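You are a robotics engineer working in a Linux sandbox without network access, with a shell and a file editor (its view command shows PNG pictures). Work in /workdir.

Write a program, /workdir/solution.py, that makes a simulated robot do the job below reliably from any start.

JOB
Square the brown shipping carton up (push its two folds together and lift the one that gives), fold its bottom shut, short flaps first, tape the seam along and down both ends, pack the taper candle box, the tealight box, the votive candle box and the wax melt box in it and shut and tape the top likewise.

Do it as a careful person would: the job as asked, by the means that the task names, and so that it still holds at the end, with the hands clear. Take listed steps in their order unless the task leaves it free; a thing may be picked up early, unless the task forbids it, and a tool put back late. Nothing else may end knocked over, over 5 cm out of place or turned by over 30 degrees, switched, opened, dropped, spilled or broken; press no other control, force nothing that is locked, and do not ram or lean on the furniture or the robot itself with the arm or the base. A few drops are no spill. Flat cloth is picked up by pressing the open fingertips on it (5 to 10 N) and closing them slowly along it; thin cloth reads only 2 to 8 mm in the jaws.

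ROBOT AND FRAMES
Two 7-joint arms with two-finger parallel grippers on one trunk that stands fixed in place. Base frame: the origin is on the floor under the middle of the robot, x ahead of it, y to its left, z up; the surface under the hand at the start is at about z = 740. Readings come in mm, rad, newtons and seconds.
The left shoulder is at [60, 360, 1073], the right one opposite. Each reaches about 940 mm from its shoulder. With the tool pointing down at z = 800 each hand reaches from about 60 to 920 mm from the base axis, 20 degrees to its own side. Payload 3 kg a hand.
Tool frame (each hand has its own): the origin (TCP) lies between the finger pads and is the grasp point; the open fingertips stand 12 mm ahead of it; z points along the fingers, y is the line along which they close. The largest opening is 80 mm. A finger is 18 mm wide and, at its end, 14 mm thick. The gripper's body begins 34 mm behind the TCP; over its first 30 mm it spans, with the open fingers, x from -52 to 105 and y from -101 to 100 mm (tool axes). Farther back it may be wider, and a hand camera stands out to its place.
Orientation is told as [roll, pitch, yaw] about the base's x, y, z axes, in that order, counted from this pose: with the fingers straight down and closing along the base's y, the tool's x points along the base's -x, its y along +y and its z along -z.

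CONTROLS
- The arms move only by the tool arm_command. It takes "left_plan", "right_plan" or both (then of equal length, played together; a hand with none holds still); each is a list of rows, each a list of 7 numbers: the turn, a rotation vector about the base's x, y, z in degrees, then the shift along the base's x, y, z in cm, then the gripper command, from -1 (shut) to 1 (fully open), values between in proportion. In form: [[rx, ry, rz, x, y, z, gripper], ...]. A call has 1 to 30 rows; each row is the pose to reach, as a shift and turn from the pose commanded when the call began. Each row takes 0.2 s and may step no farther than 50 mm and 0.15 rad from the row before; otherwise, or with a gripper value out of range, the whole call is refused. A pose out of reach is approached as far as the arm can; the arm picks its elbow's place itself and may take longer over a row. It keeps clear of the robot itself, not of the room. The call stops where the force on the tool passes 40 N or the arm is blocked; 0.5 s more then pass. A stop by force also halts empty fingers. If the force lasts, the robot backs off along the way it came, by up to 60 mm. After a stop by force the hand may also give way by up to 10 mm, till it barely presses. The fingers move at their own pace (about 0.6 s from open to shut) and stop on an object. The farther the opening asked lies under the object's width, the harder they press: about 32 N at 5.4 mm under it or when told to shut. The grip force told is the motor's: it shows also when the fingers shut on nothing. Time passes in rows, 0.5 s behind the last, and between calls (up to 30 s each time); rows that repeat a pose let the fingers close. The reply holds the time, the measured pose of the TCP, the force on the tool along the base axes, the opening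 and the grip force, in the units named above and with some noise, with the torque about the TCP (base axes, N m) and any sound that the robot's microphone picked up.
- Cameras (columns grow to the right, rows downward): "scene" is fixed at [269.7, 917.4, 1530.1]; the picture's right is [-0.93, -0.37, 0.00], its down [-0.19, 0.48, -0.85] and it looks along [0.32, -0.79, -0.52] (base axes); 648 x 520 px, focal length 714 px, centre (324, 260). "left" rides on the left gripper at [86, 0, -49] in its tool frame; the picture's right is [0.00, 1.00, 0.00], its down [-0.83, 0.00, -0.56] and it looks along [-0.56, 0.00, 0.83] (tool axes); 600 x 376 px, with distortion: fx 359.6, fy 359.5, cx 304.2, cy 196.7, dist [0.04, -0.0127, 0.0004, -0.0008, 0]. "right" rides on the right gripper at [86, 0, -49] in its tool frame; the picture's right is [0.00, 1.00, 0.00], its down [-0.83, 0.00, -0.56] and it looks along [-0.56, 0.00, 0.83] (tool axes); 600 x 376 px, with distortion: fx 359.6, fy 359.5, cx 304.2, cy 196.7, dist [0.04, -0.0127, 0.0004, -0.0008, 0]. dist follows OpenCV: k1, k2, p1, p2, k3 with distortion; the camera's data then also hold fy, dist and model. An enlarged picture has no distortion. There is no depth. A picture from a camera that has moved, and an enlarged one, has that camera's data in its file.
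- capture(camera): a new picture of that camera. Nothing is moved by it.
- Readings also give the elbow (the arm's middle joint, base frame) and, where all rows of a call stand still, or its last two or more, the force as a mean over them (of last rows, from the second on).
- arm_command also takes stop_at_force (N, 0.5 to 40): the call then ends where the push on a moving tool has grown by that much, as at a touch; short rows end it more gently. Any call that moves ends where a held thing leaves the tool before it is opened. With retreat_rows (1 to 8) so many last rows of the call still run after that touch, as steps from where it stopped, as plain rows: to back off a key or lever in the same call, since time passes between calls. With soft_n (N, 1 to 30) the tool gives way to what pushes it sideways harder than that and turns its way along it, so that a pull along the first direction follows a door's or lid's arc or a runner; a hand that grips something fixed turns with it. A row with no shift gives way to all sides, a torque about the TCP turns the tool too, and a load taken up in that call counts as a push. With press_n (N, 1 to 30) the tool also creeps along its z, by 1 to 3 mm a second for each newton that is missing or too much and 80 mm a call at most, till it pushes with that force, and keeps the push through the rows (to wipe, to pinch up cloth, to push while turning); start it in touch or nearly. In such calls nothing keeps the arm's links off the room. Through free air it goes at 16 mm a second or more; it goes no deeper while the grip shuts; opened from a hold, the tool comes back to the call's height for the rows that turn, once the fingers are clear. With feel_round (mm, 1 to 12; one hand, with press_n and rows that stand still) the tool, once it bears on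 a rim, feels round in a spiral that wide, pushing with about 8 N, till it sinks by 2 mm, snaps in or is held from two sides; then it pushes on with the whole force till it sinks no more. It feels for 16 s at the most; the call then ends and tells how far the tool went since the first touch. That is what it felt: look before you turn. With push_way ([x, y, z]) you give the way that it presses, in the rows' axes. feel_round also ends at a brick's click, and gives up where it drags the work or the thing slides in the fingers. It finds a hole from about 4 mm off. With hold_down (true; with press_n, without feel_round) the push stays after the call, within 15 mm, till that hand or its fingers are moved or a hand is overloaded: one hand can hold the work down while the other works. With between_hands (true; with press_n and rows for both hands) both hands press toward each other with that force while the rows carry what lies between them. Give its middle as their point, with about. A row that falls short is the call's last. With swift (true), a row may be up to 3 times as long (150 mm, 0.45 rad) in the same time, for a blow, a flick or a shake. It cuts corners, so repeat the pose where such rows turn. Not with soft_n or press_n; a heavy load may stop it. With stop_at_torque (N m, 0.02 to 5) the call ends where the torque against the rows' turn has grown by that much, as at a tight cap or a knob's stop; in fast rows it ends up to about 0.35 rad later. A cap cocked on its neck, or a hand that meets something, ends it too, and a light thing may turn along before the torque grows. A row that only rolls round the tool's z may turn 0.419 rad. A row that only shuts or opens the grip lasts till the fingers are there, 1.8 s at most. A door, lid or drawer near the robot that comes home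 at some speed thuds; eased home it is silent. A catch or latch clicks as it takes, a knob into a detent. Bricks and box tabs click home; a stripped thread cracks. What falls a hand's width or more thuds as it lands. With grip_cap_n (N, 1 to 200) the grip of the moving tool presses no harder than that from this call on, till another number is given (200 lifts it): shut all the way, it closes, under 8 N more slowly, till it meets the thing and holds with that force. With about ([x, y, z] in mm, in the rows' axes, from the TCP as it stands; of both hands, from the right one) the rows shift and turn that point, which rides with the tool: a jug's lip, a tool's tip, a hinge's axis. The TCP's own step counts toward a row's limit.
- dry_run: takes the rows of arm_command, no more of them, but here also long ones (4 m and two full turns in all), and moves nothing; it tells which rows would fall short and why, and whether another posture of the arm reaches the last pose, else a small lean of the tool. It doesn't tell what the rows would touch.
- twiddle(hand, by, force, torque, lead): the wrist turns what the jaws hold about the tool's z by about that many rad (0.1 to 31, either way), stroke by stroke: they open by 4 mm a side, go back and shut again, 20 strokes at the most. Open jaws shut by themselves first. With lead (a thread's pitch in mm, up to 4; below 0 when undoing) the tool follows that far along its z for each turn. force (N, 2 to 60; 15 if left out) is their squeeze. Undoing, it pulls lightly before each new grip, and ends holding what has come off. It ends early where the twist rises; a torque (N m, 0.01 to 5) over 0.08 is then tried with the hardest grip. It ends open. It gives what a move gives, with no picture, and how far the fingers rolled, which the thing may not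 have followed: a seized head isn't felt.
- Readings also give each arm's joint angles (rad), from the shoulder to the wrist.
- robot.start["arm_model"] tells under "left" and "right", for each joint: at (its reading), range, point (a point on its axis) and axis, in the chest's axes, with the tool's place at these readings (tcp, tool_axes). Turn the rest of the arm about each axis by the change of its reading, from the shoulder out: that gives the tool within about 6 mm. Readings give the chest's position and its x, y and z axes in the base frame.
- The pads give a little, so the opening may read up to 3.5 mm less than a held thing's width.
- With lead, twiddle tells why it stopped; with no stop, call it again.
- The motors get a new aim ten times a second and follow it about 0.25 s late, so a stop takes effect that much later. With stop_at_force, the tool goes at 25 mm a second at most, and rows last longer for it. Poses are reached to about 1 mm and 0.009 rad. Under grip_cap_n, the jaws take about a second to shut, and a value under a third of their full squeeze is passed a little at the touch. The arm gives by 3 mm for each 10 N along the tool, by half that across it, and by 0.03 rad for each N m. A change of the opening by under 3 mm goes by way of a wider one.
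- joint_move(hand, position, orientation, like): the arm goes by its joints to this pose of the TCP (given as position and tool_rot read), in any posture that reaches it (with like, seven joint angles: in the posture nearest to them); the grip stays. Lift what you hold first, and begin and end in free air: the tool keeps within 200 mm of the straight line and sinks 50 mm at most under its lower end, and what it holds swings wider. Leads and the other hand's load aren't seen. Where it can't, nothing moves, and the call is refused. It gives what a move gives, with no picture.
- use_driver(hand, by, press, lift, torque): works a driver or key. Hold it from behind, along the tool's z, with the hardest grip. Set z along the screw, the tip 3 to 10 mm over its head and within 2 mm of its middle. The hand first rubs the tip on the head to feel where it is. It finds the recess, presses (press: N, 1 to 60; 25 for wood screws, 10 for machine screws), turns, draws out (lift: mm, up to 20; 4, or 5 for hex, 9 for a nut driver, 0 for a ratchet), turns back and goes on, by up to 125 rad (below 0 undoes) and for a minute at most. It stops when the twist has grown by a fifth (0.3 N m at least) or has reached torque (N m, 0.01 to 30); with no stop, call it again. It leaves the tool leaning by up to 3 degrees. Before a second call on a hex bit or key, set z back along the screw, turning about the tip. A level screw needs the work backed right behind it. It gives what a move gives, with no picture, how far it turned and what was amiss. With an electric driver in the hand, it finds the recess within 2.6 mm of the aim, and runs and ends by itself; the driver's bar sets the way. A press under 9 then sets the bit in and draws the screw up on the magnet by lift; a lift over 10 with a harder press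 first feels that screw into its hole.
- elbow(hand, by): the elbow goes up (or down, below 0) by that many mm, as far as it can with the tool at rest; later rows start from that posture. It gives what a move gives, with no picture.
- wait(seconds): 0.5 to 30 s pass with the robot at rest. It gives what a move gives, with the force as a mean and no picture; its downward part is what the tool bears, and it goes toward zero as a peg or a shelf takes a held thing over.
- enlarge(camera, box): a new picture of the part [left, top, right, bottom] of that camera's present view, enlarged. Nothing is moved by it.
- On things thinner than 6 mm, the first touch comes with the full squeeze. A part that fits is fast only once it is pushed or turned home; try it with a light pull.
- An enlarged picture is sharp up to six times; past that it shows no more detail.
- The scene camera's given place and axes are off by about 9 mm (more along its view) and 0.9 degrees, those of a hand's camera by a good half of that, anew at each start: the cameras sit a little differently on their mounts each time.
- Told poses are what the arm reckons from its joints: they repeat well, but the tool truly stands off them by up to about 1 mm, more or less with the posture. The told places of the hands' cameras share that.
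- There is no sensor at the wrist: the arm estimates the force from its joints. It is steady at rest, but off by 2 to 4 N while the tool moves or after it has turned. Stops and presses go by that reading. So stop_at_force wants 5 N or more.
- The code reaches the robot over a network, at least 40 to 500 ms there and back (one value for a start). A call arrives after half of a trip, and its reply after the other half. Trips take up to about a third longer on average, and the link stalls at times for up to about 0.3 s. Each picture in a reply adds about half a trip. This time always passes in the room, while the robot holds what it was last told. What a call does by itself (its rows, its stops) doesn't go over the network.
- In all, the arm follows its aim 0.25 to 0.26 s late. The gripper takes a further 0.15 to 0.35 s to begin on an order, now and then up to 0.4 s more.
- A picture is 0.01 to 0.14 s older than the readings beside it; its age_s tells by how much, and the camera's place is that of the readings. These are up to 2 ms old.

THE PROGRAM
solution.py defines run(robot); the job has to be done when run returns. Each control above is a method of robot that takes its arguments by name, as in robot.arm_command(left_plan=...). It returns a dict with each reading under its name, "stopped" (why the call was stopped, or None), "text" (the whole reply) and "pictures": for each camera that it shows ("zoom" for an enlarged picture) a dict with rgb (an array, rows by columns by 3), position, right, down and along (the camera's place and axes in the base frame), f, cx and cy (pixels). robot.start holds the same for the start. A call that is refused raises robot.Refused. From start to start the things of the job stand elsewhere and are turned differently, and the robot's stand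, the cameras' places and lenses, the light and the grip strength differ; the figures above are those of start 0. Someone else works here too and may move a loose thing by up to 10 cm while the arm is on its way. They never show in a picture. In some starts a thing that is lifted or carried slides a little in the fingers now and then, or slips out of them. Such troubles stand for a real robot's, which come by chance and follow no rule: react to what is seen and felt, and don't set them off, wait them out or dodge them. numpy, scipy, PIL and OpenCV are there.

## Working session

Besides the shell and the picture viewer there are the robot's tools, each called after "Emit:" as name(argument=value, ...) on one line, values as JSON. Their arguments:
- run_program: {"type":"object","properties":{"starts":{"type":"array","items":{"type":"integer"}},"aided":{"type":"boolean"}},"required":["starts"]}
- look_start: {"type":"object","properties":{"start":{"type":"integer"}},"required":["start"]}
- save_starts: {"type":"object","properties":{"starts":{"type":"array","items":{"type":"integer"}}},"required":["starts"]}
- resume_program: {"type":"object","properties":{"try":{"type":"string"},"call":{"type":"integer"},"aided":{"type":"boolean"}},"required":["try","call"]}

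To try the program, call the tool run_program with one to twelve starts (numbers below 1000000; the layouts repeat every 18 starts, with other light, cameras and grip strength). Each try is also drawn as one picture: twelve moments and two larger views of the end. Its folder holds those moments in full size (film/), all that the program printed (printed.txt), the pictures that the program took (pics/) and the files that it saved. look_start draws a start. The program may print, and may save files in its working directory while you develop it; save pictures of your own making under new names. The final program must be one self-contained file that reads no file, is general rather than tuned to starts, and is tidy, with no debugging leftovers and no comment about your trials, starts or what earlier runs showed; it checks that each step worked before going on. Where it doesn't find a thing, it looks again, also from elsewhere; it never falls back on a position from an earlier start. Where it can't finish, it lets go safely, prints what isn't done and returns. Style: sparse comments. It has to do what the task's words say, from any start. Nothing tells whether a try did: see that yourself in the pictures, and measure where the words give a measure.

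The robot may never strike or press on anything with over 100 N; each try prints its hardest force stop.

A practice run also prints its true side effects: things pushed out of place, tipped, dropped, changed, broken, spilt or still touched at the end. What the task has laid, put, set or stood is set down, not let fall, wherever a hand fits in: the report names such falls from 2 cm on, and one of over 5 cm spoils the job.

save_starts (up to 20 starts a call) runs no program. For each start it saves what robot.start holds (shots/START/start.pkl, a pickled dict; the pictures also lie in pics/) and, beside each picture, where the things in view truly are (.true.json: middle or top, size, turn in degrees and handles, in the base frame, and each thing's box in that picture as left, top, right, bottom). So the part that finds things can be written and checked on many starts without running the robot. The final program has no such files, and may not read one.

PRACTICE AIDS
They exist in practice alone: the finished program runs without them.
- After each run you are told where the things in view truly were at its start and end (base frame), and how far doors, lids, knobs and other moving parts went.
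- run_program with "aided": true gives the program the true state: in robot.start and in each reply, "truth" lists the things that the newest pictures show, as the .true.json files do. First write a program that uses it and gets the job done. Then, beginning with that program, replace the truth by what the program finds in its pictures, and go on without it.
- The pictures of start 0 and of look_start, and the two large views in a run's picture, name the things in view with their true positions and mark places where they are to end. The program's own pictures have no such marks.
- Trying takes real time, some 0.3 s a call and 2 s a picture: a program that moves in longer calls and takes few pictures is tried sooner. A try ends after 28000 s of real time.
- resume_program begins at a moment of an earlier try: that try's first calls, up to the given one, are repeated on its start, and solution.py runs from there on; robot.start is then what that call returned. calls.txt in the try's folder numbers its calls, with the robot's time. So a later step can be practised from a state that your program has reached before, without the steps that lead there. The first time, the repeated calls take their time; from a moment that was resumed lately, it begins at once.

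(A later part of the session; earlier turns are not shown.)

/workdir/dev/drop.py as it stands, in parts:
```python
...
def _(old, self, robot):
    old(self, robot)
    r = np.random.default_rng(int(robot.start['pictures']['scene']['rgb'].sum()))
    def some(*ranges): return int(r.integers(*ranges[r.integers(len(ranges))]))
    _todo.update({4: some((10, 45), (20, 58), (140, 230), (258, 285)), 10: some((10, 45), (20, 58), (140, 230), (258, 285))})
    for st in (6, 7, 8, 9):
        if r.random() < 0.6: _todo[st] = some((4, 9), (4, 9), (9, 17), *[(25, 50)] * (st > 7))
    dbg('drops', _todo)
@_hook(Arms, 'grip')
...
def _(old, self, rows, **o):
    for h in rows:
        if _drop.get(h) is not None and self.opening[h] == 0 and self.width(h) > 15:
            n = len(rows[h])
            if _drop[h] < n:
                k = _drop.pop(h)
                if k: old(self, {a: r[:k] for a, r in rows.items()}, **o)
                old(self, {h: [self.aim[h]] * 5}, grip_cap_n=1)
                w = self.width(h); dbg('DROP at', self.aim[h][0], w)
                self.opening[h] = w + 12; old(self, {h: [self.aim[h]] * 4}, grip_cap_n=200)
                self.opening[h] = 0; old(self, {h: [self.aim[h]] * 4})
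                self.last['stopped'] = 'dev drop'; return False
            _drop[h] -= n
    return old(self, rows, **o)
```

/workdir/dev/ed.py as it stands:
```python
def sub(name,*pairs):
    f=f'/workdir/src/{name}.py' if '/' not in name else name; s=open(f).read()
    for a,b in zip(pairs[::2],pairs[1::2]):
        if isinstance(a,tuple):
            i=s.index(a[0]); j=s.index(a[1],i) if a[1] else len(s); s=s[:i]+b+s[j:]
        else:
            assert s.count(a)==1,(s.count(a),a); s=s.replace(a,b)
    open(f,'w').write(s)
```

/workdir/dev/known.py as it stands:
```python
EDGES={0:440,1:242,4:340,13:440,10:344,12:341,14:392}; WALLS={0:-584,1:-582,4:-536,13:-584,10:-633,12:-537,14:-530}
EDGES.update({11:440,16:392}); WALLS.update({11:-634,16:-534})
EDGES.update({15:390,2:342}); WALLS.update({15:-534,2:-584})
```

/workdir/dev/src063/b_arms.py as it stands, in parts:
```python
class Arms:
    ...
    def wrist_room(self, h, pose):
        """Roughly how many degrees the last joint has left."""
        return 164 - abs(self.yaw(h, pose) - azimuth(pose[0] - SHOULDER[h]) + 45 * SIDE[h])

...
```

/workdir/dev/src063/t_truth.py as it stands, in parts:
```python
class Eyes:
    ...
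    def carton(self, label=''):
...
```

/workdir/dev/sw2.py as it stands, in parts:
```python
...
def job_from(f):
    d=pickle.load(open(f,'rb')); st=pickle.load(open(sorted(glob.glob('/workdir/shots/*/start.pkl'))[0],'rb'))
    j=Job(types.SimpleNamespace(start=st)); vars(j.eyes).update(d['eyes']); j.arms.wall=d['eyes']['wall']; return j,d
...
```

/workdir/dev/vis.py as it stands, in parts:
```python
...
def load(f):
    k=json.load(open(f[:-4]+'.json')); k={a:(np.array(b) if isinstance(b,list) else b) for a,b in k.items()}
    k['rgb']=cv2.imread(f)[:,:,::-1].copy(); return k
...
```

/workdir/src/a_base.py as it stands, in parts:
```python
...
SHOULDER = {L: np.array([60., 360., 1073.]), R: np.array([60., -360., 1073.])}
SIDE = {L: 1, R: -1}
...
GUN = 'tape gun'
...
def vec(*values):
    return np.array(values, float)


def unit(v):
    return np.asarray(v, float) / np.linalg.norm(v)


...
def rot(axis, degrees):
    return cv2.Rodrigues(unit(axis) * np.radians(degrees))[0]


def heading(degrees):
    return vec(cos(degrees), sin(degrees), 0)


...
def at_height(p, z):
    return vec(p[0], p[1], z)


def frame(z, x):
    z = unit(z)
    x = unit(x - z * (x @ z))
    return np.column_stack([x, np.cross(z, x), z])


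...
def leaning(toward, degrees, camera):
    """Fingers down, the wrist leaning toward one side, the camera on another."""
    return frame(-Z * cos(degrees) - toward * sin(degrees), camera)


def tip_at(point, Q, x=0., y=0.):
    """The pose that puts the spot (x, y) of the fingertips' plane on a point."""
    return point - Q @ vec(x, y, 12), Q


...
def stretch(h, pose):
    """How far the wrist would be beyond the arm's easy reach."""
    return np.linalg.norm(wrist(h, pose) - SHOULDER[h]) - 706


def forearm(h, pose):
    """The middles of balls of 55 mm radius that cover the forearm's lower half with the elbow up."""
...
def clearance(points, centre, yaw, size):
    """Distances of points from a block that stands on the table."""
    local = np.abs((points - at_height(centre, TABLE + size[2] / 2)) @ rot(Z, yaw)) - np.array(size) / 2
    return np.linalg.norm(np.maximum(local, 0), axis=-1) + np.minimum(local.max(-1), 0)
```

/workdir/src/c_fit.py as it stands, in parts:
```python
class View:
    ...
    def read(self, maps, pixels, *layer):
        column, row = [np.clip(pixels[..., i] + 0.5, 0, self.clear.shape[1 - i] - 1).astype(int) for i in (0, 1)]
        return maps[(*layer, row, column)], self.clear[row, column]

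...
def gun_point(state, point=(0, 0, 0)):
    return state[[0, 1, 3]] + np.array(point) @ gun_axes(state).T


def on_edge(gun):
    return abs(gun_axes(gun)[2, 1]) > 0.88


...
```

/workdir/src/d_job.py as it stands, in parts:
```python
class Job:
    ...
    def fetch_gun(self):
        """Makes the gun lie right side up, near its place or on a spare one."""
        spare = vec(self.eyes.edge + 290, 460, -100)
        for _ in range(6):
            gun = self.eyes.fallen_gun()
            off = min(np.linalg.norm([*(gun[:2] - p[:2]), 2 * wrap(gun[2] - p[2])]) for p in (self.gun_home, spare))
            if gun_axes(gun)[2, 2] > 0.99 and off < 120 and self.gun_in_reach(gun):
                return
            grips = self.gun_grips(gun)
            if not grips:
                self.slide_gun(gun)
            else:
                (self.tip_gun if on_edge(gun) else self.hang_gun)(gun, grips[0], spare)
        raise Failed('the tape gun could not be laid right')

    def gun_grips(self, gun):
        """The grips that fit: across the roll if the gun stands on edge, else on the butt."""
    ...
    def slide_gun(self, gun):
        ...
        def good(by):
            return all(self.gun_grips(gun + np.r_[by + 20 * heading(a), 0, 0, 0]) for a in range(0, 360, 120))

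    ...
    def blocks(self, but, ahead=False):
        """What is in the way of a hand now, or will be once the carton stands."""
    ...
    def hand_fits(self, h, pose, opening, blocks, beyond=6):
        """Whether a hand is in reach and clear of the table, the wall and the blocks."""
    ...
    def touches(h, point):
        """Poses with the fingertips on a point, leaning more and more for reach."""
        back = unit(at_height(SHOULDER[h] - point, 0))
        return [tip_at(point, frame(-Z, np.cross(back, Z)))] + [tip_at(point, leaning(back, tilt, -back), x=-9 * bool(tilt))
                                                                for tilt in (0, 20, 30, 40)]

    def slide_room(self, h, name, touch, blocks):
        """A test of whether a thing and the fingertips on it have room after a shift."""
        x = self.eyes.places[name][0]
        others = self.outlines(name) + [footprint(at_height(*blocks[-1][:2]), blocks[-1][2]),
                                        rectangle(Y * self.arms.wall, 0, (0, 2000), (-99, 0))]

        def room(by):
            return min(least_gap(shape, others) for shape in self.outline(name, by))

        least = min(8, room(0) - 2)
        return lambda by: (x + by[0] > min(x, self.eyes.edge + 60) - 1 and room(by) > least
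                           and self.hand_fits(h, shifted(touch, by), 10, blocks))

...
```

```bash
cd /workdir && python3 - <<'E'
exec(open('/workdir/dev/ed.py').read())
sub('d_job',"vec(self.eyes.edge + 290, 460, -100)","vec(max(530, self.eyes.edge + 120), 460, -100)",
('''        """Poses with the fingertips on a point''',"    def slide_room"),'''        """Poses with the fingertips on a point, leaning more and more for reach, then aside to get the arm round the carton."""
        back = unit(at_height(SHOULDER[h] - point, 0))
        aside = rot(Z, -60 * SIDE[h]) @ back
        leans = (back, 0), (back, 20), (back, 30), (back, 40), (aside, 25), (aside, 40)
        return [tip_at(point, frame(-Z, np.cross(back, Z))),
                *[tip_at(point, leaning(toward, tilt, -toward), x=-9 * bool(tilt)) for toward, tilt in leans]]

''')
import json,glob,collections
D=collections.defaultdict(list)
for f in glob.glob('shots/*/*.true.json')+glob.glob('shots/*/pics/*.true.json'):
    t=json.load(open(f)); t=t if isinstance(t,list) else t.get('things',t)
    for x in t: D[x['name']].append(tuple(x.get('centre') or x.get('top'))+tuple(x.get('size') or ()))
import numpy as np
for k,v in D.items(): v=np.array(v); print(k,len(v),v.min(0),v.max(0)[:3])
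E
DROP=2 python3 dev/fake.py > /tmp/f0.txt & DROP=1 python3 dev/fake.py > /tmp/f1.txt; wait; cat /tmp/f0.txt /tmp/f1.txt | grep -c drop;  cat /tmp/f0.txt /tmp/f1.txt | grep -E "FAILED|_gun/l/far [0-9][0-9]" | cut -c1-200
```

```text
brown shipping carton 48 [396.   7. 742. 240. 101.   4.] [630. 153. 742.]
taper candle box 54 [ 392. -467.  753.  170.   48.   26.] [682. -30. 753.]
brown shipping carton inside 54 [352.  -1. 828. 228. 158.] [585. 183. 829.]
tealight box 54 [ 583. -373.  757.  122.   42.   35.] [901.   4. 757.]
votive candle box 54 [ 443. -456.  761.   96.   50.   42.] [907. -66. 761.]
wax melt box 54 [ 428. -523.  754.   84.   52.   28.] [841. -57. 754.]
brown shipping carton right wall 27 [ 427. -197.  745.] [619. -24. 745.]
brown shipping carton right top flap 30 [ 516. -170.  745.] [708. -27. 745.]
brown shipping carton back wall 54 [ 422. -162.  752.] [661. 352. 752.]
brown shipping carton back top flap 51 [ 419. -153.  752.] [752. 353. 752.]
brown shipping carton left bottom flap 54 [302.  23. 749.] [599. 220. 749.]
brown shipping carton back bottom flap 45 [ 394. -177.  752.] [606. 350. 752.]
brown shipping carton front bottom flap 54 [304. -12. 742.] [604. 188. 742.]
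brown shipping carton left wall 54 [391.  42. 749.] [630. 216. 749.]
brown shipping carton left top flap 54 [419.  51. 749.] [720. 213. 749.]
brown shipping carton front top flap 51 [416.  16. 742.] [724. 183. 742.]
red tape gun 39 [683. 138. 769. 307. 125.  58.] [871. 325. 769.]
brown shipping carton right bottom flap 21 [ 474. -211.  745.] [ 581. -120.  745.]
carton leaflet 3 [982.  67. 873. 420. 193. 265.] [982.  67. 873.]
72
  drop [1004.  262. -112.  769.    0.  180.] FAILED the tape gun is out of reach 
  drop [686.  24. -55. 769.   0. 180.] FAILED the tape gun is out of reach 
  drop [998. 195.  97. 769.   0. 180.] FAILED the tape gun is out of reach t 1067 [495.  37.  20.] turn_over/l/wrist 1;
  drop [928.   3. -16. 769.   0.   0.] FAILED the tape gun is out of reach 
  drop [761. -98. 106. 769.   0.   0.] FAILED the tape gun is out of reach t 1007 [501.  37.  20.] turn_over/l/wrist 1;
  drop [808.  53. -41. 794. -21. -90.] tap [808.  53. -41.]-> [808.  53.] 20 LATE  tap [808.  53. -41.]-> [808.  53.] 20 LATE  tap [808.  53. -41.]-> [808.  53.] 20 LATE  tap [808.  53. -41.]-> [808. 
  drop [624. 180. 104. 794. -21. -90.] FAILED the tape gun is out of reach t 1063 [499.  37.  20.] draw/r/far 6; turn_over/l/wrist 1;
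  drop [713.  77. -78. 799.  -7.  90.] FAILED the tape gun is out of reach t 1075 [499.  37.  20.] turn_over/l/wrist 1;
  drop [896. 173. 162. 769.   0. 180.] FAILED the tape gun is out of reach 
  drop [751.  71. 109. 769.   0.   0.] FAILED the tape gun is out of reach 
  drop [670. 106. -92. 794. -21. -90.] FAILED the tape gun is out of reach t 1065 [489.  27.  19.] turn_over/l/wrist 2;
  drop [763.  30. 132. 769.   0.   0.] FAILED the tape gun is out of reach 
  drop [890. -49. -49. 769.   0.   0.] FAILED the tape gun is out of reach 
  drop [701.  75. 150. 769.   0.   0.] FAILED the tape gun is out of reach 
  drop [846. 114.  97. 769.   0. 180.] FAILED the tape gun is out of reach tea [867. -99.  54.]-> [ 827. -119.] 20 LATE  
  drop [668. 139. -97. 794. -21. -90.] FAILED the tape gun is out of reach 
  drop [744. 103.  51. 769.   0.   0.] FAILED the tape gun is out of reach 
  drop [742. -16.  94. 769.   0.   0.] FAILED the tape gun is out of reach 
```

View /workdir/start0/pics/000_scene.png

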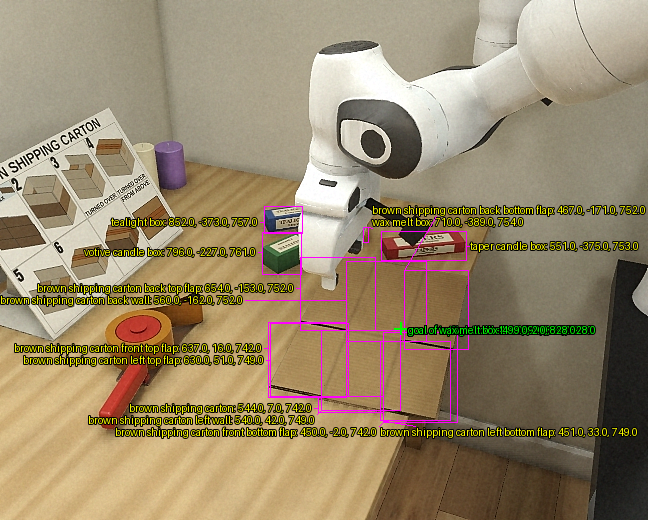

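```bash
cd /workdir && cat > dev/tr.py <<'E'
import sys; sys.path.insert(0,'/workdir/dev')
from sw2 import *
j,d=job_from('runs/063_start6/look_180_held_gun.pkl'); print(j.eyes.carton, j.blocks(GUN))
for g in ((751,71,109,769,0,0),(670,106,-92,794,-21,-90),(701,75,150,769,0,0),(744,103,51,769,0,0),(713,77,-78,799,-7,90)):
    g=vec(*g); j.eyes.places[GUN]=g[:3]; B=j.blocks(GUN); print(g)
    for t in j.touches(L,gun_point(g)+Z*(54 if on_edge(g) else 29)):
        fr=j.slide_room(L,GUN,t,B)
        print('  ',round(stretch(L,t)),round(j.arms.wrist_room(L,t)),'arm',round(clearance(forearm(L,t),*B[-1]).min()-55),j.hand_fits(L,t,10,B),j.hand_fits(L,t,10,[]),[int(fr(heading(a)*25)) for a in range(0,360,45)])
E
./mk final; python3 dev/tr.py
```

```text
[487.  22.  19.  90.  44.  88.  35.  88.] [(array([ 548., -289., -166.]), np.float64(-166.377852452033), (170, 48, 26)), (array([ 739., -105.,  -50.]), np.float64(-50.38214599700314), (122, 42, 35)), (array([ 768., -257., -101.]), np.float64(-100.89739374806759), (96, 50, 42)), (array([ 524., -452.,  -92.]), np.float64(-92.43998576845287), (84, 52, 28)), (array([487.,  22.,  19.,  90.,  44.,  88.,  35.,  88.]), np.float64(18.93895469284722), (255, 185, np.float64(261.01671681462784)))]
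[751.  71. 109. 769.   0.   0.]
   -43 119 arm -1 False True [0, 1, 1, 0, 0, 0, 0, 0]
   -43 29 arm -1 False True [0, 1, 1, 0, 0, 0, 0, 0]
   -98 29 arm -48 False True [0, 0, 0, 0, 0, 0, 0, 0]
   -121 29 arm -50 False True [0, 0, 0, 0, 0, 0, 0, 0]
   -136 29 arm -54 False True [0, 0, 0, 0, 0, 0, 0, 0]
   -76 -1 arm -3 False False [0, 0, 0, 0, 0, 0, 0, 0]
   -89 -1 arm 16 False False [0, 0, 0, 0, 0, 0, 0, 0]
[670. 106. -92. 794. -21. -90.]
   -133 119 arm 11 False True [0, 0, 0, 0, 0, 0, 0, 0]
   -133 29 arm 11 False True [1, 1, 0, 0, 0, 0, 0, 0]
   -192 29 arm -18 False True [0, 0, 0, 0, 0, 0, 0, 0]
   -217 29 arm -10 False True [0, 0, 0, 0, 0, 0, 0, 0]
   -234 29 arm 6 False True [0, 0, 0, 0, 0, 0, 0, 0]
   -169 -1 arm 11 False False [0, 0, 0, 0, 0, 0, 0, 0]
   -183 -1 arm 36 False False [0, 0, 0, 0, 0, 0, 0, 0]
[701.  75. 150. 769.   0.   0.]
   -90 119 arm -23 False True [0, 0, 0, 0, 0, 0, 0, 0]
   -90 29 arm -23 False True [0, 0, 0, 0, 0, 0, 0, 0]
   -145 29 arm -66 False True [0, 0, 0, 0, 0, 0, 0, 0]
   -168 29 arm -46 False True [0, 0, 0, 0, 0, 0, 0, 0]
   -181 29 arm -30 False True [0, 0, 0, 0, 0, 0, 0, 0]
   -123 -1 arm -17 False False [0, 0, 0, 0, 0, 0, 0, 0]
   -135 -1 arm 8 False False [0, 0, 0, 0, 0, 0, 0, 0]
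[744. 103.  51. 769.   0.   0.]
   -61 119 arm 2 False True [0, 1, 0, 0, 0, 0, 0, 0]
   -61 29 arm 2 False True [0, 1, 0, 0, 0, 0, 0, 0]
   -117 29 arm -34 False True [0, 0, 0, 0, 0, 0, 0, 0]
   -139 29 arm -41 False True [0, 0, 0, 0, 0, 0, 0, 0]
   -154 29 arm -27 False True [0, 0, 0, 0, 0, 0, 0, 0]
   -94 -1 arm 12 False False [0, 0, 0, 0, 0, 0, 0, 0]
   -107 -1 arm 37 False False [0, 0, 0, 0, 0, 0, 0, 0]
[713.  77. -78. 799.  -7.  90.]
   -82 119 arm 26 True True [0, 1, 1, 0, 0, 0, 0, 0]
   -82 29 arm 26 True True [0, 1, 1, 1, 0, 0, 0, 0]
   -142 29 arm -24 False True [0, 0, 0, 0, 0, 0, 0, 0]
   -168 29 arm -49 False True [0, 0, 0, 0, 0, 0, 0, 0]
   -185 29 arm -34 False True [0, 0, 0, 0, 0, 0, 0, 0]
   -118 -1 arm 10 False False [0, 0, 0, 0, 0, 0, 0, 0]
   -133 -1 arm 18 False False [0, 0, 0, 0, 0, 0, 0, 0]
```

```bash
cd /workdir && python3 - <<'E'
exec(open('/workdir/dev/ed.py').read())
sub('d_job',("        aside = rot(Z, -60 * SIDE[h]) @ back","    def slide_room"),'''        left = np.cross(back, Z)
        return [tip_at(point, frame(-Z, left)),
                *[tip_at(point, leaning(back, tilt, -back), x=-9 * bool(tilt)) for tilt in (0, 20, 30, 40)],
                *[tip_at(point, leaning(side, 24, side), x=9) for side in (left * SIDE[h], unit(left * SIDE[h] - back))]]

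''',"self.gun_grips(gun + np.r_[by + 20 * heading(a), 0, 0, 0]) for a in range(0, 360, 120))","self.gun_grips(gun + np.r_[by + off, 0, 0, 0]) for off in (0 * X, 15 * X, -15 * Y))")
E
DROP=2 python3 dev/fake.py > /tmp/f0.txt & DROP=1 python3 dev/fake.py > /tmp/f1.txt; wait; cat /tmp/f0.txt /tmp/f1.txt | grep -c drop;  cat /tmp/f0.txt /tmp/f1.txt | grep -E "FAILED|_gun/l/far [0-9][0-9]" | cut -c1-100
```

```text
72
  drop [1004.  262. -112.  769.    0.  180.] FAILED the tape gun is out of reach 
  drop [998. 195.  97. 769.   0. 180.] FAILED the tape gun is out of reach t 1067 [495.  37.  20.] t
  drop [928.   3. -16. 769.   0.   0.] FAILED the tape gun is out of reach 
  drop [761. -98. 106. 769.   0.   0.] FAILED the tape gun is out of reach t 1007 [501.  37.  20.] t
  drop [896. 173. 162. 769.   0. 180.] FAILED the tape gun is out of reach 
  drop [890. -49. -49. 769.   0.   0.] FAILED the tape gun is out of reach 
  drop [846. 114.  97. 769.   0. 180.] FAILED the tape gun is out of reach tea [867. -99.  54.]-> [ 
  drop [742. -16.  94. 769.   0.   0.] FAILED the tape gun is out of reach 
```

```bash
cd /workdir && python3 - <<'E'
exec(open('/workdir/dev/ed.py').read())
sub('/workdir/dev/drop.py',("    _todo.update(","    dbg('drops'"),'''    _todo.update({st: some((10, 42), (18, 42), (25, 58), (258, 285)) for st in (4, 11)})
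    for st in (7, 8, 9, 10):
        if r.random() < 0.35: _todo[st] = some((12, 20), (14, 24), (18, 34))
''',"self.opening[h] = w + 12; old(self, {h: [self.aim[h]] * 4}, grip_cap_n=200)","self.opening[h] = w + (40 if h == L else 10); old(self, {h: [self.aim[h]] * 8}, grip_cap_n=200)")
E
./mk fails=9 extra=dev/drop.py
```

```text
(no output)
```

Emit:
run_program(starts=[30,31,32,33,34,35,36,37,38,39,40,42], aided=true)

```text
start 30: the program ran to its end; ended at 2431 s after 1028 calls; force stops 1, the hardest at 40 N; side effects: order votives was dropped, not set down; votive candle box was let fall 20 cm into its place; picture: runs/064_start30/film.png
truly, at the start (base frame, mm): brown shipping carton middle [510.0, 182.0, 742.0], turned 89.0 degrees; taper candle box middle [591.0, -30.0, 753.0], turned 26.0 degrees; brown shipping carton inside top [554.0, 181.0, 829.0], turned 89.0 degrees; tealight box middle [769.0, -303.0, 757.0], turned -178.0 degrees; votive candle box middle [535.0, -224.0, 761.0], turned 67.0 degrees; wax melt box middle [824.0, -206.0, 754.0], turned -116.0 degrees; brown shipping carton back wall middle [512.0, 352.0, 752.0], turned to 178.0 degrees (shut 90.0, open 0.0); brown shipping carton back top flap middle [419.0, 353.0, 752.0], turned to 0.0 degrees (shut 90.0, open 0.0); brown shipping carton right wall middle [513.0, 387.0, 745.0], turned to 2.0 degrees (shut 90.0, open 0.0); brown shipping carton back bottom flap middle [606.0, 350.0, 752.0], turned to 0.0 degrees (shut 90.0, open 0.0); brown shipping carton left wall middle [509.0, 147.0, 749.0], turned to 2.0 degrees (shut 90.0, open 0.0); brown shipping carton front top flap middle [416.0, 183.0, 742.0], turned to -0.0 degrees (shut 90.0, open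 0.0); brown shipping carton right top flap middle [423.0, 388.0, 745.0], turned to -0.0 degrees (shut 90.0, open 0.0); brown shipping carton left top flap middle [419.0, 148.0, 749.0], turned to 0.0 degrees (shut 90.0, open 0.0); brown shipping carton front bottom flap middle [604.0, 180.0, 742.0], turned to -0.0 degrees (shut 90.0, open 0.0); brown shipping carton right bottom flap middle [603.0, 386.0, 745.0], turned to -0.0 degrees (shut 90.0, open 0.0)
truly, at the end (base frame, mm): brown shipping carton middle [464.0, 143.0, 792.0], turned 27.0 degrees; brown shipping carton back top flap middle [526.0, 28.0, 843.0], turned to 90.3 degrees (shut 90.0, open 0.0); brown shipping carton back wall middle [546.0, -11.0, 792.0], turned to 90.7 degrees (shut 90.0, open 0.0); brown shipping carton left top flap middle [435.0, 30.0, 839.0], turned to 90.0 degrees (shut 90.0, open 0.0); brown shipping carton front top flap middle [484.0, 104.0, 843.0], turned to 90.2 degrees (shut 90.0, open 0.0); brown shipping carton right top flap middle [575.0, 102.0, 839.0], turned to 90.0 degrees (shut 90.0, open 0.0)
truly, parts that move: brown shipping carton back wall turns from 90 (shut) to 0 (open) degrees: 178 at the start, 47.2 to 178 on the way, 90.7 at the end; brown shipping carton back top flap turns from 90 (shut) to 0 (open) degrees: 0 at the start, -2.2 to 90.3 on the way, 90.3 at the end; brown shipping carton right wall turns from 90 (shut) to 0 (open) degrees: 2 at the start, 2 to 132.8 on the way, 89.3 at the end; brown shipping carton back bottom flap turns from 90 (shut) to 0 (open) degrees: 0 at the start, -2.7 to 90.3 on the way, 90 at the end; brown shipping carton left wall turns from 90 (shut) to 0 (open) degrees: 2 at the start, 2 to 132.8 on the way, 89.3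 at the end; brown shipping carton front top flap turns from 90 (shut) to 0 (open) degrees: -0 at the start, -0.5 to 90.3 on the way, 90.2 at the end; brown shipping carton right top flap turns from 90 (shut) to 0 (open) degrees: -0 at the start, -0 to 110.1 on the way, 90 at the end; brown shipping carton left top flap turns from 90 (shut) to 0 (open) degrees: 0 at the start, 0 to 103.9 on the way, 90 at the end
Bringing the boxes within reach: stopped in row 15 (right hand): the force on the tool passed its limit at 40 N (the readings are from after the stop); the commanded pose is now the measured one.
Folding and taping the bottom: dev drop.
Packing the votive candle box: dev drop.
Folding and taping the top: dev drop.

start 31: the program ran to its end; ended at 1342 s after 590 calls; force stops 3, the hardest at 60 N; side effects: none; picture: runs/064_start31/film.png
truly, at the start (base frame, mm): brown shipping carton middle [630.0, 55.0, 742.0], turned -90.0 degrees; taper candle box middle [682.0, -387.0, 753.0], turned -109.0 degrees; brown shipping carton inside top [585.0, 55.0, 828.0], turned -90.0 degrees; tealight box middle [867.0, -99.0, 757.0], turned 54.0 degrees; votive candle box middle [907.0, -242.0, 761.0], turned 7.0 degrees; wax melt box middle [516.0, -333.0, 754.0], turned 159.0 degrees; brown shipping carton right bottom flap middle [540.0, -150.0, 745.0], turned to -0.0 degrees (shut 90.0, open 0.0); brown shipping carton back bottom flap middle [536.0, -115.0, 752.0], turned to 0.0 degrees (shut 90.0, open 0.0); brown shipping carton left wall middle [630.0, 90.0, 749.0], turned to 2.0 degrees (shut 90.0, open 0.0); brown shipping carton back wall middle [630.0, -115.0, 752.0], turned to 178.0 degrees (shut 90.0, open 0.0);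 brown shipping carton left top flap middle [720.0, 90.0, 749.0], turned to 0.0 degrees (shut 90.0, open 0.0); brown shipping carton left bottom flap middle [540.0, 90.0, 749.0], turned to 0.0 degrees (shut 90.0, open 0.0); brown shipping carton front top flap middle [724.0, 55.0, 742.0], turned to 0.0 degrees (shut 90.0, open 0.0); brown shipping carton front bottom flap middle [536.0, 55.0, 742.0], turned to 0.0 degrees (shut 90.0, open 0.0); red tape gun middle [854.0, 221.0, 769.0], turned -80.0 degrees; brown shipping carton back top flap middle [724.0, -115.0, 752.0], turned to 0.0 degrees (shut 90.0, open 0.0)
truly, at the end (base frame, mm): brown shipping carton middle [503.0, 132.0, 876.0], turned -159.0 degrees; taper candle box middle [682.0, -387.0, 753.0], turned -109.0 degrees; brown shipping carton inside top [534.0, 52.0, 921.0], turned -159.0 degrees; tealight box middle [836.0, -160.0, 757.0], turned 54.0 degrees; votive candle box middle [866.0, -271.0, 761.0], turned 7.0 degrees; wax melt box middle [516.0, -333.0, 754.0], turned 159.0 degrees; brown shipping carton back wall middle [564.0, -30.0, 876.0], turned to 91.0 degrees (shut 90.0, open 0.0); brown shipping carton back bottom flap middle [548.0, 10.0, 927.0], turned to 90.3 degrees (shut 90.0, open 0.0); brown shipping carton front bottom flap middle [518.0, 92.0, 927.0], turned to 90.2 degrees (shut 90.0, open 0.0); brown shipping carton back top flap middle [563.0, -29.0, 783.0], turned to 1.7 degrees (shut 90.0, open 0.0); brown shipping carton left bottom flap middle [606.0, 80.0, 923.0], turned to 90.0 degrees (shut 90.0, open 0.0)
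truly, parts that move: brown shipping carton right bottom flap turns from 90 (shut) to 0 (open) degrees: -0 at the start, -0 to 121.1 on the way, 90 at the end; brown shipping carton back bottom flap turns from 90 (shut) to 0 (open) degrees: 0 at the start, -3 to 90.3 on the way, 90.3 at the end; brown shipping carton left wall turns from 90 (shut) to 0 (open) degrees: 2 at the start, 2 to 135 on the way, 89 at the end; brown shipping carton back wall turns from 90 (shut) to 0 (open) degrees: 178 at the start, 45 to 178 on the way, 91 at the end; brown shipping carton left top flap turns from 90 (shut) to 0 (open) degrees: 0 at the start, 0 to 0 on the way, 0 at the end; brown shipping carton left bottom flap turns from 90 (shut) to 0 (open) degrees: 0 at the start, 0 to 119.7 on the way, 90 at the end; brown shipping carton front top flap turns from 90 (shut) to 0 (open) degrees: 0 at the start, -0.3 to 1.1 on the way, 0.5 at the end; brown shipping carton front bottom flap turns from 90 (shut) to 0 (open) degrees: 0 at the start, -1.5 to 90.3 on the way, 90.2 at the end
Folding and taping the bottom: dev drop.
Putting the tape gun down: stopped in row 18 (right hand): the force on the tool passed its limit at 40 N (the readings are from after the stop) (hand on the other arm); the commanded pose is now the measured one.
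Putting the tape gun down: the tape gun was not found.
Putting the tape gun down: stopped in row 10 (left hand): the force on the tool passed its limit at 40 N (the readings are from after the stop); the commanded pose is now the measured one.
Putting the tape gun down: stopped in row 19 (left hand): the force on the tool passed its limit at 60 N (the readings are from after the stop) (hand on the other arm); the commanded pose is now the measured one.
Not done: putting the tape gun down; turning the carton over; packing the taper candle box; packing the tealight box; packing the votive candle box; packing the wax melt box; folding and taping the top; putting the tape gun back; taking the hands away.

start 32: the program ran to its end; ended at 856 s after 387 calls; force stops 0; side effects: none; picture: runs/064_start32/film.png
truly, at the start (base frame, mm): brown shipping carton middle [592.0, 82.0, 742.0], turned -82.0 degrees; taper candle box middle [506.0, -334.0, 753.0], turned -123.0 degrees; brown shipping carton inside top [548.0, 76.0, 828.0], turned -82.0 degrees; tealight box middle [885.0, -47.0, 757.0], turned -78.0 degrees; votive candle box middle [652.0, -313.0, 761.0], turned 19.0 degrees; wax melt box middle [739.0, -420.0, 754.0], turned -95.0 degrees; brown shipping carton left wall middle [587.0, 116.0, 749.0], turned to 2.0 degrees (shut 90.0, open 0.0); brown shipping carton left top flap middle [676.0, 128.0, 749.0], turned to 0.0 degrees (shut 90.0, open 0.0); brown shipping carton left bottom flap middle [498.0, 104.0, 749.0], turned to 0.0 degrees (shut 90.0, open 0.0); brown shipping carton front top flap middle [685.0, 94.0, 742.0], turned to 0.0 degrees (shut 90.0, open 0.0); brown shipping carton front bottom flap middle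 [499.0, 69.0, 742.0], turned to 0.0 degrees (shut 90.0, open 0.0); brown shipping carton right bottom flap middle [530.0, -134.0, 745.0], turned to -0.0 degrees (shut 90.0, open 0.0); brown shipping carton right wall middle [619.0, -122.0, 745.0], turned to 2.0 degrees (shut 90.0, open 0.0); brown shipping carton back bottom flap middle [522.0, -99.0, 752.0], turned to 0.0 degrees (shut 90.0, open 0.0); brown shipping carton back wall middle [615.0, -87.0, 752.0], turned to 178.0 degrees (shut 90.0, open 0.0); red tape gun middle [841.0, 295.0, 769.0], turned -72.0 degrees
truly, at the end (base frame, mm): brown shipping carton middle [452.0, 114.0, 876.0], turned -158.0 degrees; taper candle box middle [506.0, -334.0, 753.0], turned -123.0 degrees; tealight box middle [784.0, -46.0, 757.0], turned -78.0 degrees; votive candle box middle [652.0, -313.0, 761.0], turned 19.0 degrees; wax melt box middle [739.0, -420.0, 754.0], turned -95.0 degrees; brown shipping carton back bottom flap middle [503.0, -19.0, 958.0], turned to 45.2 degrees (shut 90.0, open 0.0); brown shipping carton back wall middle [515.0, -48.0, 876.0], turned to 90.7 degrees (shut 90.0, open 0.0); brown shipping carton right bottom flap middle [411.0, 3.0, 925.0], turned to 87.5 degrees (shut 90.0, open 0.0); brown shipping carton front bottom flap middle [462.0, 90.0, 962.0], turned to 36.5 degrees (shut 90.0, open 0.0); brown shipping carton right wall middle [370.0, -12.0, 876.0], turned to 89.3 degrees (shut 90.0, open 0.0); brown shipping carton left bottom flap middle [556.0, 63.0, 926.0], turned to 86.8 degrees (shut 90.0, open 0.0); brown shipping carton back top flap middle [515.0, -47.0, 783.0], turned to 1.0 degrees (shut 90.0, open 0.0)
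truly, parts that move: brown shipping carton left wall turns from 90 (shut) to 0 (open) degrees: 2 at the start, 2 to 135 on the way, 89.3 at the end; brown shipping carton left top flap turns from 90 (shut) to 0 (open) degrees: 0 at the start, 0 to 0 on the way, 0 at the end; brown shipping carton left bottom flap turns from 90 (shut) to 0 (open) degrees: 0 at the start, 0 to 120.5 on the way, 86.8 at the end; brown shipping carton front top flap turns from 90 (shut) to 0 (open) degrees: 0 at the start, -0.3 to 1 on the way, 1 at the end; brown shipping carton front bottom flap turns from 90 (shut) to 0 (open) degrees: 0 at the start, -1.5 to 47.2 on the way, 36.5 at the end; brown shipping carton right bottom flap turns from 90 (shut) to 0 (open) degrees: -0 at the start, -0 to 121.2 on the way, 87.5 at the end; brown shipping carton right wall turns from 90 (shut) to 0 (open) degrees: 2 at the start, 2 to 89.7 on the way, 89.3 at the end; brown shipping carton back bottom flap turns from 90 (shut) to 0 (open) degrees: 0 at the start, -3 to 51.6 on the way, 45.2 at the end
Folding and taping the bottom: dev drop.
Folding and taping the bottom: the tape gun is out of reach.
Folding and taping the bottom: the tape gun is out of reach.
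Folding and taping the bottom: an arm could not reach.
Not done: folding and taping the bottom; putting the tape gun down; turning the carton over; packing the taper candle box; packing the tealight box; packing the votive candle box; packing the wax melt box; folding and taping the top; putting the tape gun back; taking the hands away.

start 33: the simulator could not run this start; take another

start 34: the program ran to its end; ended at 2626 s after 1011 calls; force stops 0; side effects: order tapers was dropped, not set down; taper candle box was let fall 16 cm into its place; picture: runs/064_start34/film.png
truly, at the start (base frame, mm): brown shipping carton middle [597.0, 77.0, 742.0], turned -95.0 degrees; taper candle box middle [578.0, -400.0, 753.0], turned -30.0 degrees; brown shipping carton inside top [553.0, 81.0, 829.0], turned -95.0 degrees; tealight box middle [852.0, 4.0, 757.0], turned 147.0 degrees; votive candle box middle [852.0, -287.0, 761.0], turned 111.0 degrees; wax melt box middle [784.0, -430.0, 754.0], turned -23.0 degrees; brown shipping carton left bottom flap middle [510.0, 119.0, 749.0], turned to 0.0 degrees (shut 90.0, open 0.0); brown shipping carton front bottom flap middle [503.0, 85.0, 742.0], turned to -0.0 degrees (shut 90.0, open 0.0); brown shipping carton left wall middle [600.0, 112.0, 749.0], turned to 2.0 degrees (shut 90.0, open 0.0); brown shipping carton left top flap middle [689.0, 105.0, 749.0], turned to 0.0 degrees (shut 90.0, open 0.0); brown shipping carton right wall middle [580.0, -128.0, 745.0], turned to 2.0 degrees (shut 90.0, open 0.0); brown shipping carton right bottom flap middle [491.0, -120.0, 745.0], turned to -0.0 degrees (shut 90.0, open 0.0); brown shipping carton front top flap middle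 [691.0, 69.0, 742.0], turned to -0.0 degrees (shut 90.0, open 0.0); brown shipping carton right top flap middle [670.0, -135.0, 745.0], turned to -0.0 degrees (shut 90.0, open 0.0); brown shipping carton back wall middle [583.0, -92.0, 752.0], turned to 178.0 degrees (shut 90.0, open 0.0); brown shipping carton back bottom flap middle [490.0, -85.0, 752.0], turned to 0.0 degrees (shut 90.0, open 0.0)
truly, at the end (base frame, mm): brown shipping carton middle [443.0, 109.0, 792.0], turned 25.0 degrees; tealight box middle [503.0, 25.0, 791.0], turned 71.0 degrees; red tape gun middle [588.0, 426.0, 769.0], turned -123.0 degrees; brown shipping carton back top flap middle [505.0, -21.0, 874.0], turned to 43.8 degrees (shut 90.0, open 0.0); brown shipping carton back wall middle [517.0, -48.0, 792.0], turned to 90.7 degrees (shut 90.0, open 0.0); brown shipping carton left top flap middle [408.0, -2.0, 841.0], turned to 87.4 degrees (shut 90.0, open 0.0); brown shipping carton front top flap middle [455.0, 82.0, 874.0], turned to 43.6 degrees (shut 90.0, open 0.0); brown shipping carton right top flap middle [552.0, 63.0, 841.0], turned to 87.4 degrees (shut 90.0, open 0.0); brown shipping carton left wall middle [369.0, -21.0, 792.0], turned to 89.3 degrees (shut 90.0, open 0.0)
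truly, parts that move: brown shipping carton left bottom flap turns from 90 (shut) to 0 (open) degrees: 0 at the start, 0 to 121.2 on the way, 89.7 at the end; brown shipping carton front bottom flap turns from 90 (shut) to 0 (open) degrees: -0 at the start, -1.5 to 90.3 on the way, 90 at the end; brown shipping carton left wall turns from 90 (shut) to 0 (open) degrees: 2 at the start, 2 to 132.4 on the way, 89.3 at the end; brown shipping carton left top flap turns from 90 (shut) to 0 (open) degrees: 0 at the start, 0 to 103.8 on the way, 87.4 at the end; brown shipping carton right wall turns from 90 (shut) to 0 (open) degrees: 2 at the start, 2 to 89.9 on the way, 89.3 at the end; brown shipping carton right bottom flap turns from 90 (shut) to 0 (open) degrees: -0 at the start, -0 to 120.8 on the way, 89.7 at the end; brown shipping carton front top flap turns from 90 (shut) to 0 (open) degrees: -0 at the start, -0 to 47.6 on the way, 43.6 at the end; brown shipping carton right top flap turns from 90 (shut) to 0 (open) degrees: -0 at the start, -0 to 110.1 on the way, 87.4 at the end
Folding and taping the bottom: dev drop.
Packing the taper candle box: the box slipped out.
Packing the votive candle box: dev drop.
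Folding and taping the top: dev drop.
Folding and taping the top: stopped in row 8 (left hand): the held thing left the tool; the commanded pose is now the measured one.
Folding and taping the top: stopped in row 11 (right hand): the arm was blocked (forearm on something outside); the commanded pose is now the measured one.
Folding and taping the top: stopped in row 13 (right hand): the arm was blocked; the commanded pose is now the measured one.
Not done: folding and taping the top; putting the tape gun back; taking the hands away.

start 35: the program ran to its end; ended at 1357 s after 716 calls; force stops 0; side effects: order tapers was dropped, not set down; order votives was dropped, not set down; taper candle box was let fall 19 cm into its place; votive candle box was let fall 15 cm into its place; wax melt box was let fall 5 cm into its place; picture: runs/064_start35/film.png
truly, at the start (base frame, mm): brown shipping carton middle [519.0, 71.0, 742.0], turned -92.0 degrees; taper candle box middle [559.0, -371.0, 753.0], turned -138.0 degrees; brown shipping carton inside top [475.0, 72.0, 828.0], turned -92.0 degrees; tealight box middle [749.0, -267.0, 757.0], turned -42.0 degrees; votive candle box middle [710.0, -456.0, 761.0], turned -174.0 degrees; wax melt box middle [428.0, -285.0, 754.0], turned -92.0 degrees; brown shipping carton left top flap middle [610.0, 103.0, 749.0], turned to 0.0 degrees (shut 90.0, open 0.0); brown shipping carton left wall middle [520.0, 106.0, 749.0], turned to 2.0 degrees (shut 90.0, open 0.0); brown shipping carton front top flap middle [613.0, 68.0, 742.0], turned to 0.0 degrees (shut 90.0, open 0.0); red tape gun middle [771.0, 241.0, 769.0], turned -69.0 degrees; brown shipping carton left bottom flap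 middle [430.0, 109.0, 749.0], turned to 0.0 degrees (shut 90.0, open 0.0); brown shipping carton right wall middle [513.0, -134.0, 745.0], turned to 2.0 degrees (shut 90.0, open 0.0); brown shipping carton front bottom flap middle [425.0, 74.0, 742.0], turned to 0.0 degrees (shut 90.0, open 0.0); brown shipping carton right top flap middle [602.0, -137.0, 745.0], turned to -0.0 degrees (shut 90.0, open 0.0); brown shipping carton back wall middle [514.0, -99.0, 752.0], turned to 178.0 degrees (shut 90.0, open 0.0); brown shipping carton back top flap middle [608.0, -102.0, 752.0], turned to 0.0 degrees (shut 90.0, open 0.0)
truly, at the end (base frame, mm): brown shipping carton middle [450.0, 113.0, 792.0], turned 21.0 degrees; taper candle box middle [442.0, 51.0, 760.0], turned -177.0 degrees; tealight box middle [511.0, 46.0, 791.0], turned -112.0 degrees; votive candle box middle [425.0, 35.0, 794.0], turned -27.0 degrees; wax melt box middle [425.0, -58.0, 941.0], turned -45.0 degrees; brown shipping carton back top flap middle [518.0, -48.0, 886.0], turned to -1.4 degrees (shut 90.0, open 0.0); brown shipping carton left top flap middle [370.0, -11.0, 882.0], turned to -0.1 degrees (shut 90.0, open 0.0); brown shipping carton back wall middle [517.0, -47.0, 792.0], turned to 91.8 degrees (shut 90.0, open 0.0); brown shipping carton front top flap middle [449.0, 113.0, 886.0], turned to -0.2 degrees (shut 90.0, open 0.0); brown shipping carton right top flap middle [597.0, 78.0, 882.0], turned to 0.4 degrees (shut 90.0, open 0.0); brown shipping carton left wall middle [370.0, -11.0, 792.0], turned to 88.2 degrees (shut 90.0, open 0.0)
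truly, parts that move: brown shipping carton left top flap turns from 90 (shut) to 0 (open) degrees: 0 at the start, -0.1 to 0 on the way, -0.1 at the end; brown shipping carton left wall turns from 90 (shut) to 0 (open) degrees: 2 at the start, 2 to 133.2 on the way, 88.2 at the end; brown shipping carton front top flap turns from 90 (shut) to 0 (open) degrees: 0 at the start, -0.3 to 1.2 on the way, -0.2 at the end; brown shipping carton left bottom flap turns from 90 (shut) to 0 (open) degrees: 0 at the start, 0 to 121.4 on the way, 89.7 at the end; brown shipping carton right wall turns from 90 (shut) to 0 (open) degrees: 2 at the start, 2 to 89.9 on the way, 88.2 at the end; brown shipping carton front bottom flap turns from 90 (shut) to 0 (open) degrees: 0 at the start, -1.5 to 90.3 on the way, 90 at the end; brown shipping carton right top flap turns from 90 (shut) to 0 (open) degrees: -0 at the start, -0 to 0.5 on the way, 0.4 at the end; brown shipping carton back wall turns from 90 (shut) to 0 (open) degrees: 178 at the start, 46.8 to 178 on the way, 91.8 at the end
Folding and taping the bottom: stopped in row 12 (left hand): the held thing left the tool; the commanded pose is now the measured one.
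Packing the taper candle box: dev drop.
Packing the votive candle box: the box slipped out.
Packing the wax melt box: dev drop.
Packing the wax melt box: the wax melt box was moved.
Packing the wax melt box: the wax melt box was not found.
Packing the wax melt box: the wax melt box was not found.
Not done: packing the wax melt box; folding and taping the top; putting the tape gun back; taking the hands away.

start 36: the simulator could not run this start; take another

start 37: the program did not end by itself; ended at 480 s after 262 calls; force stops 0; side effects: none; picture: runs/064_start37/film.png
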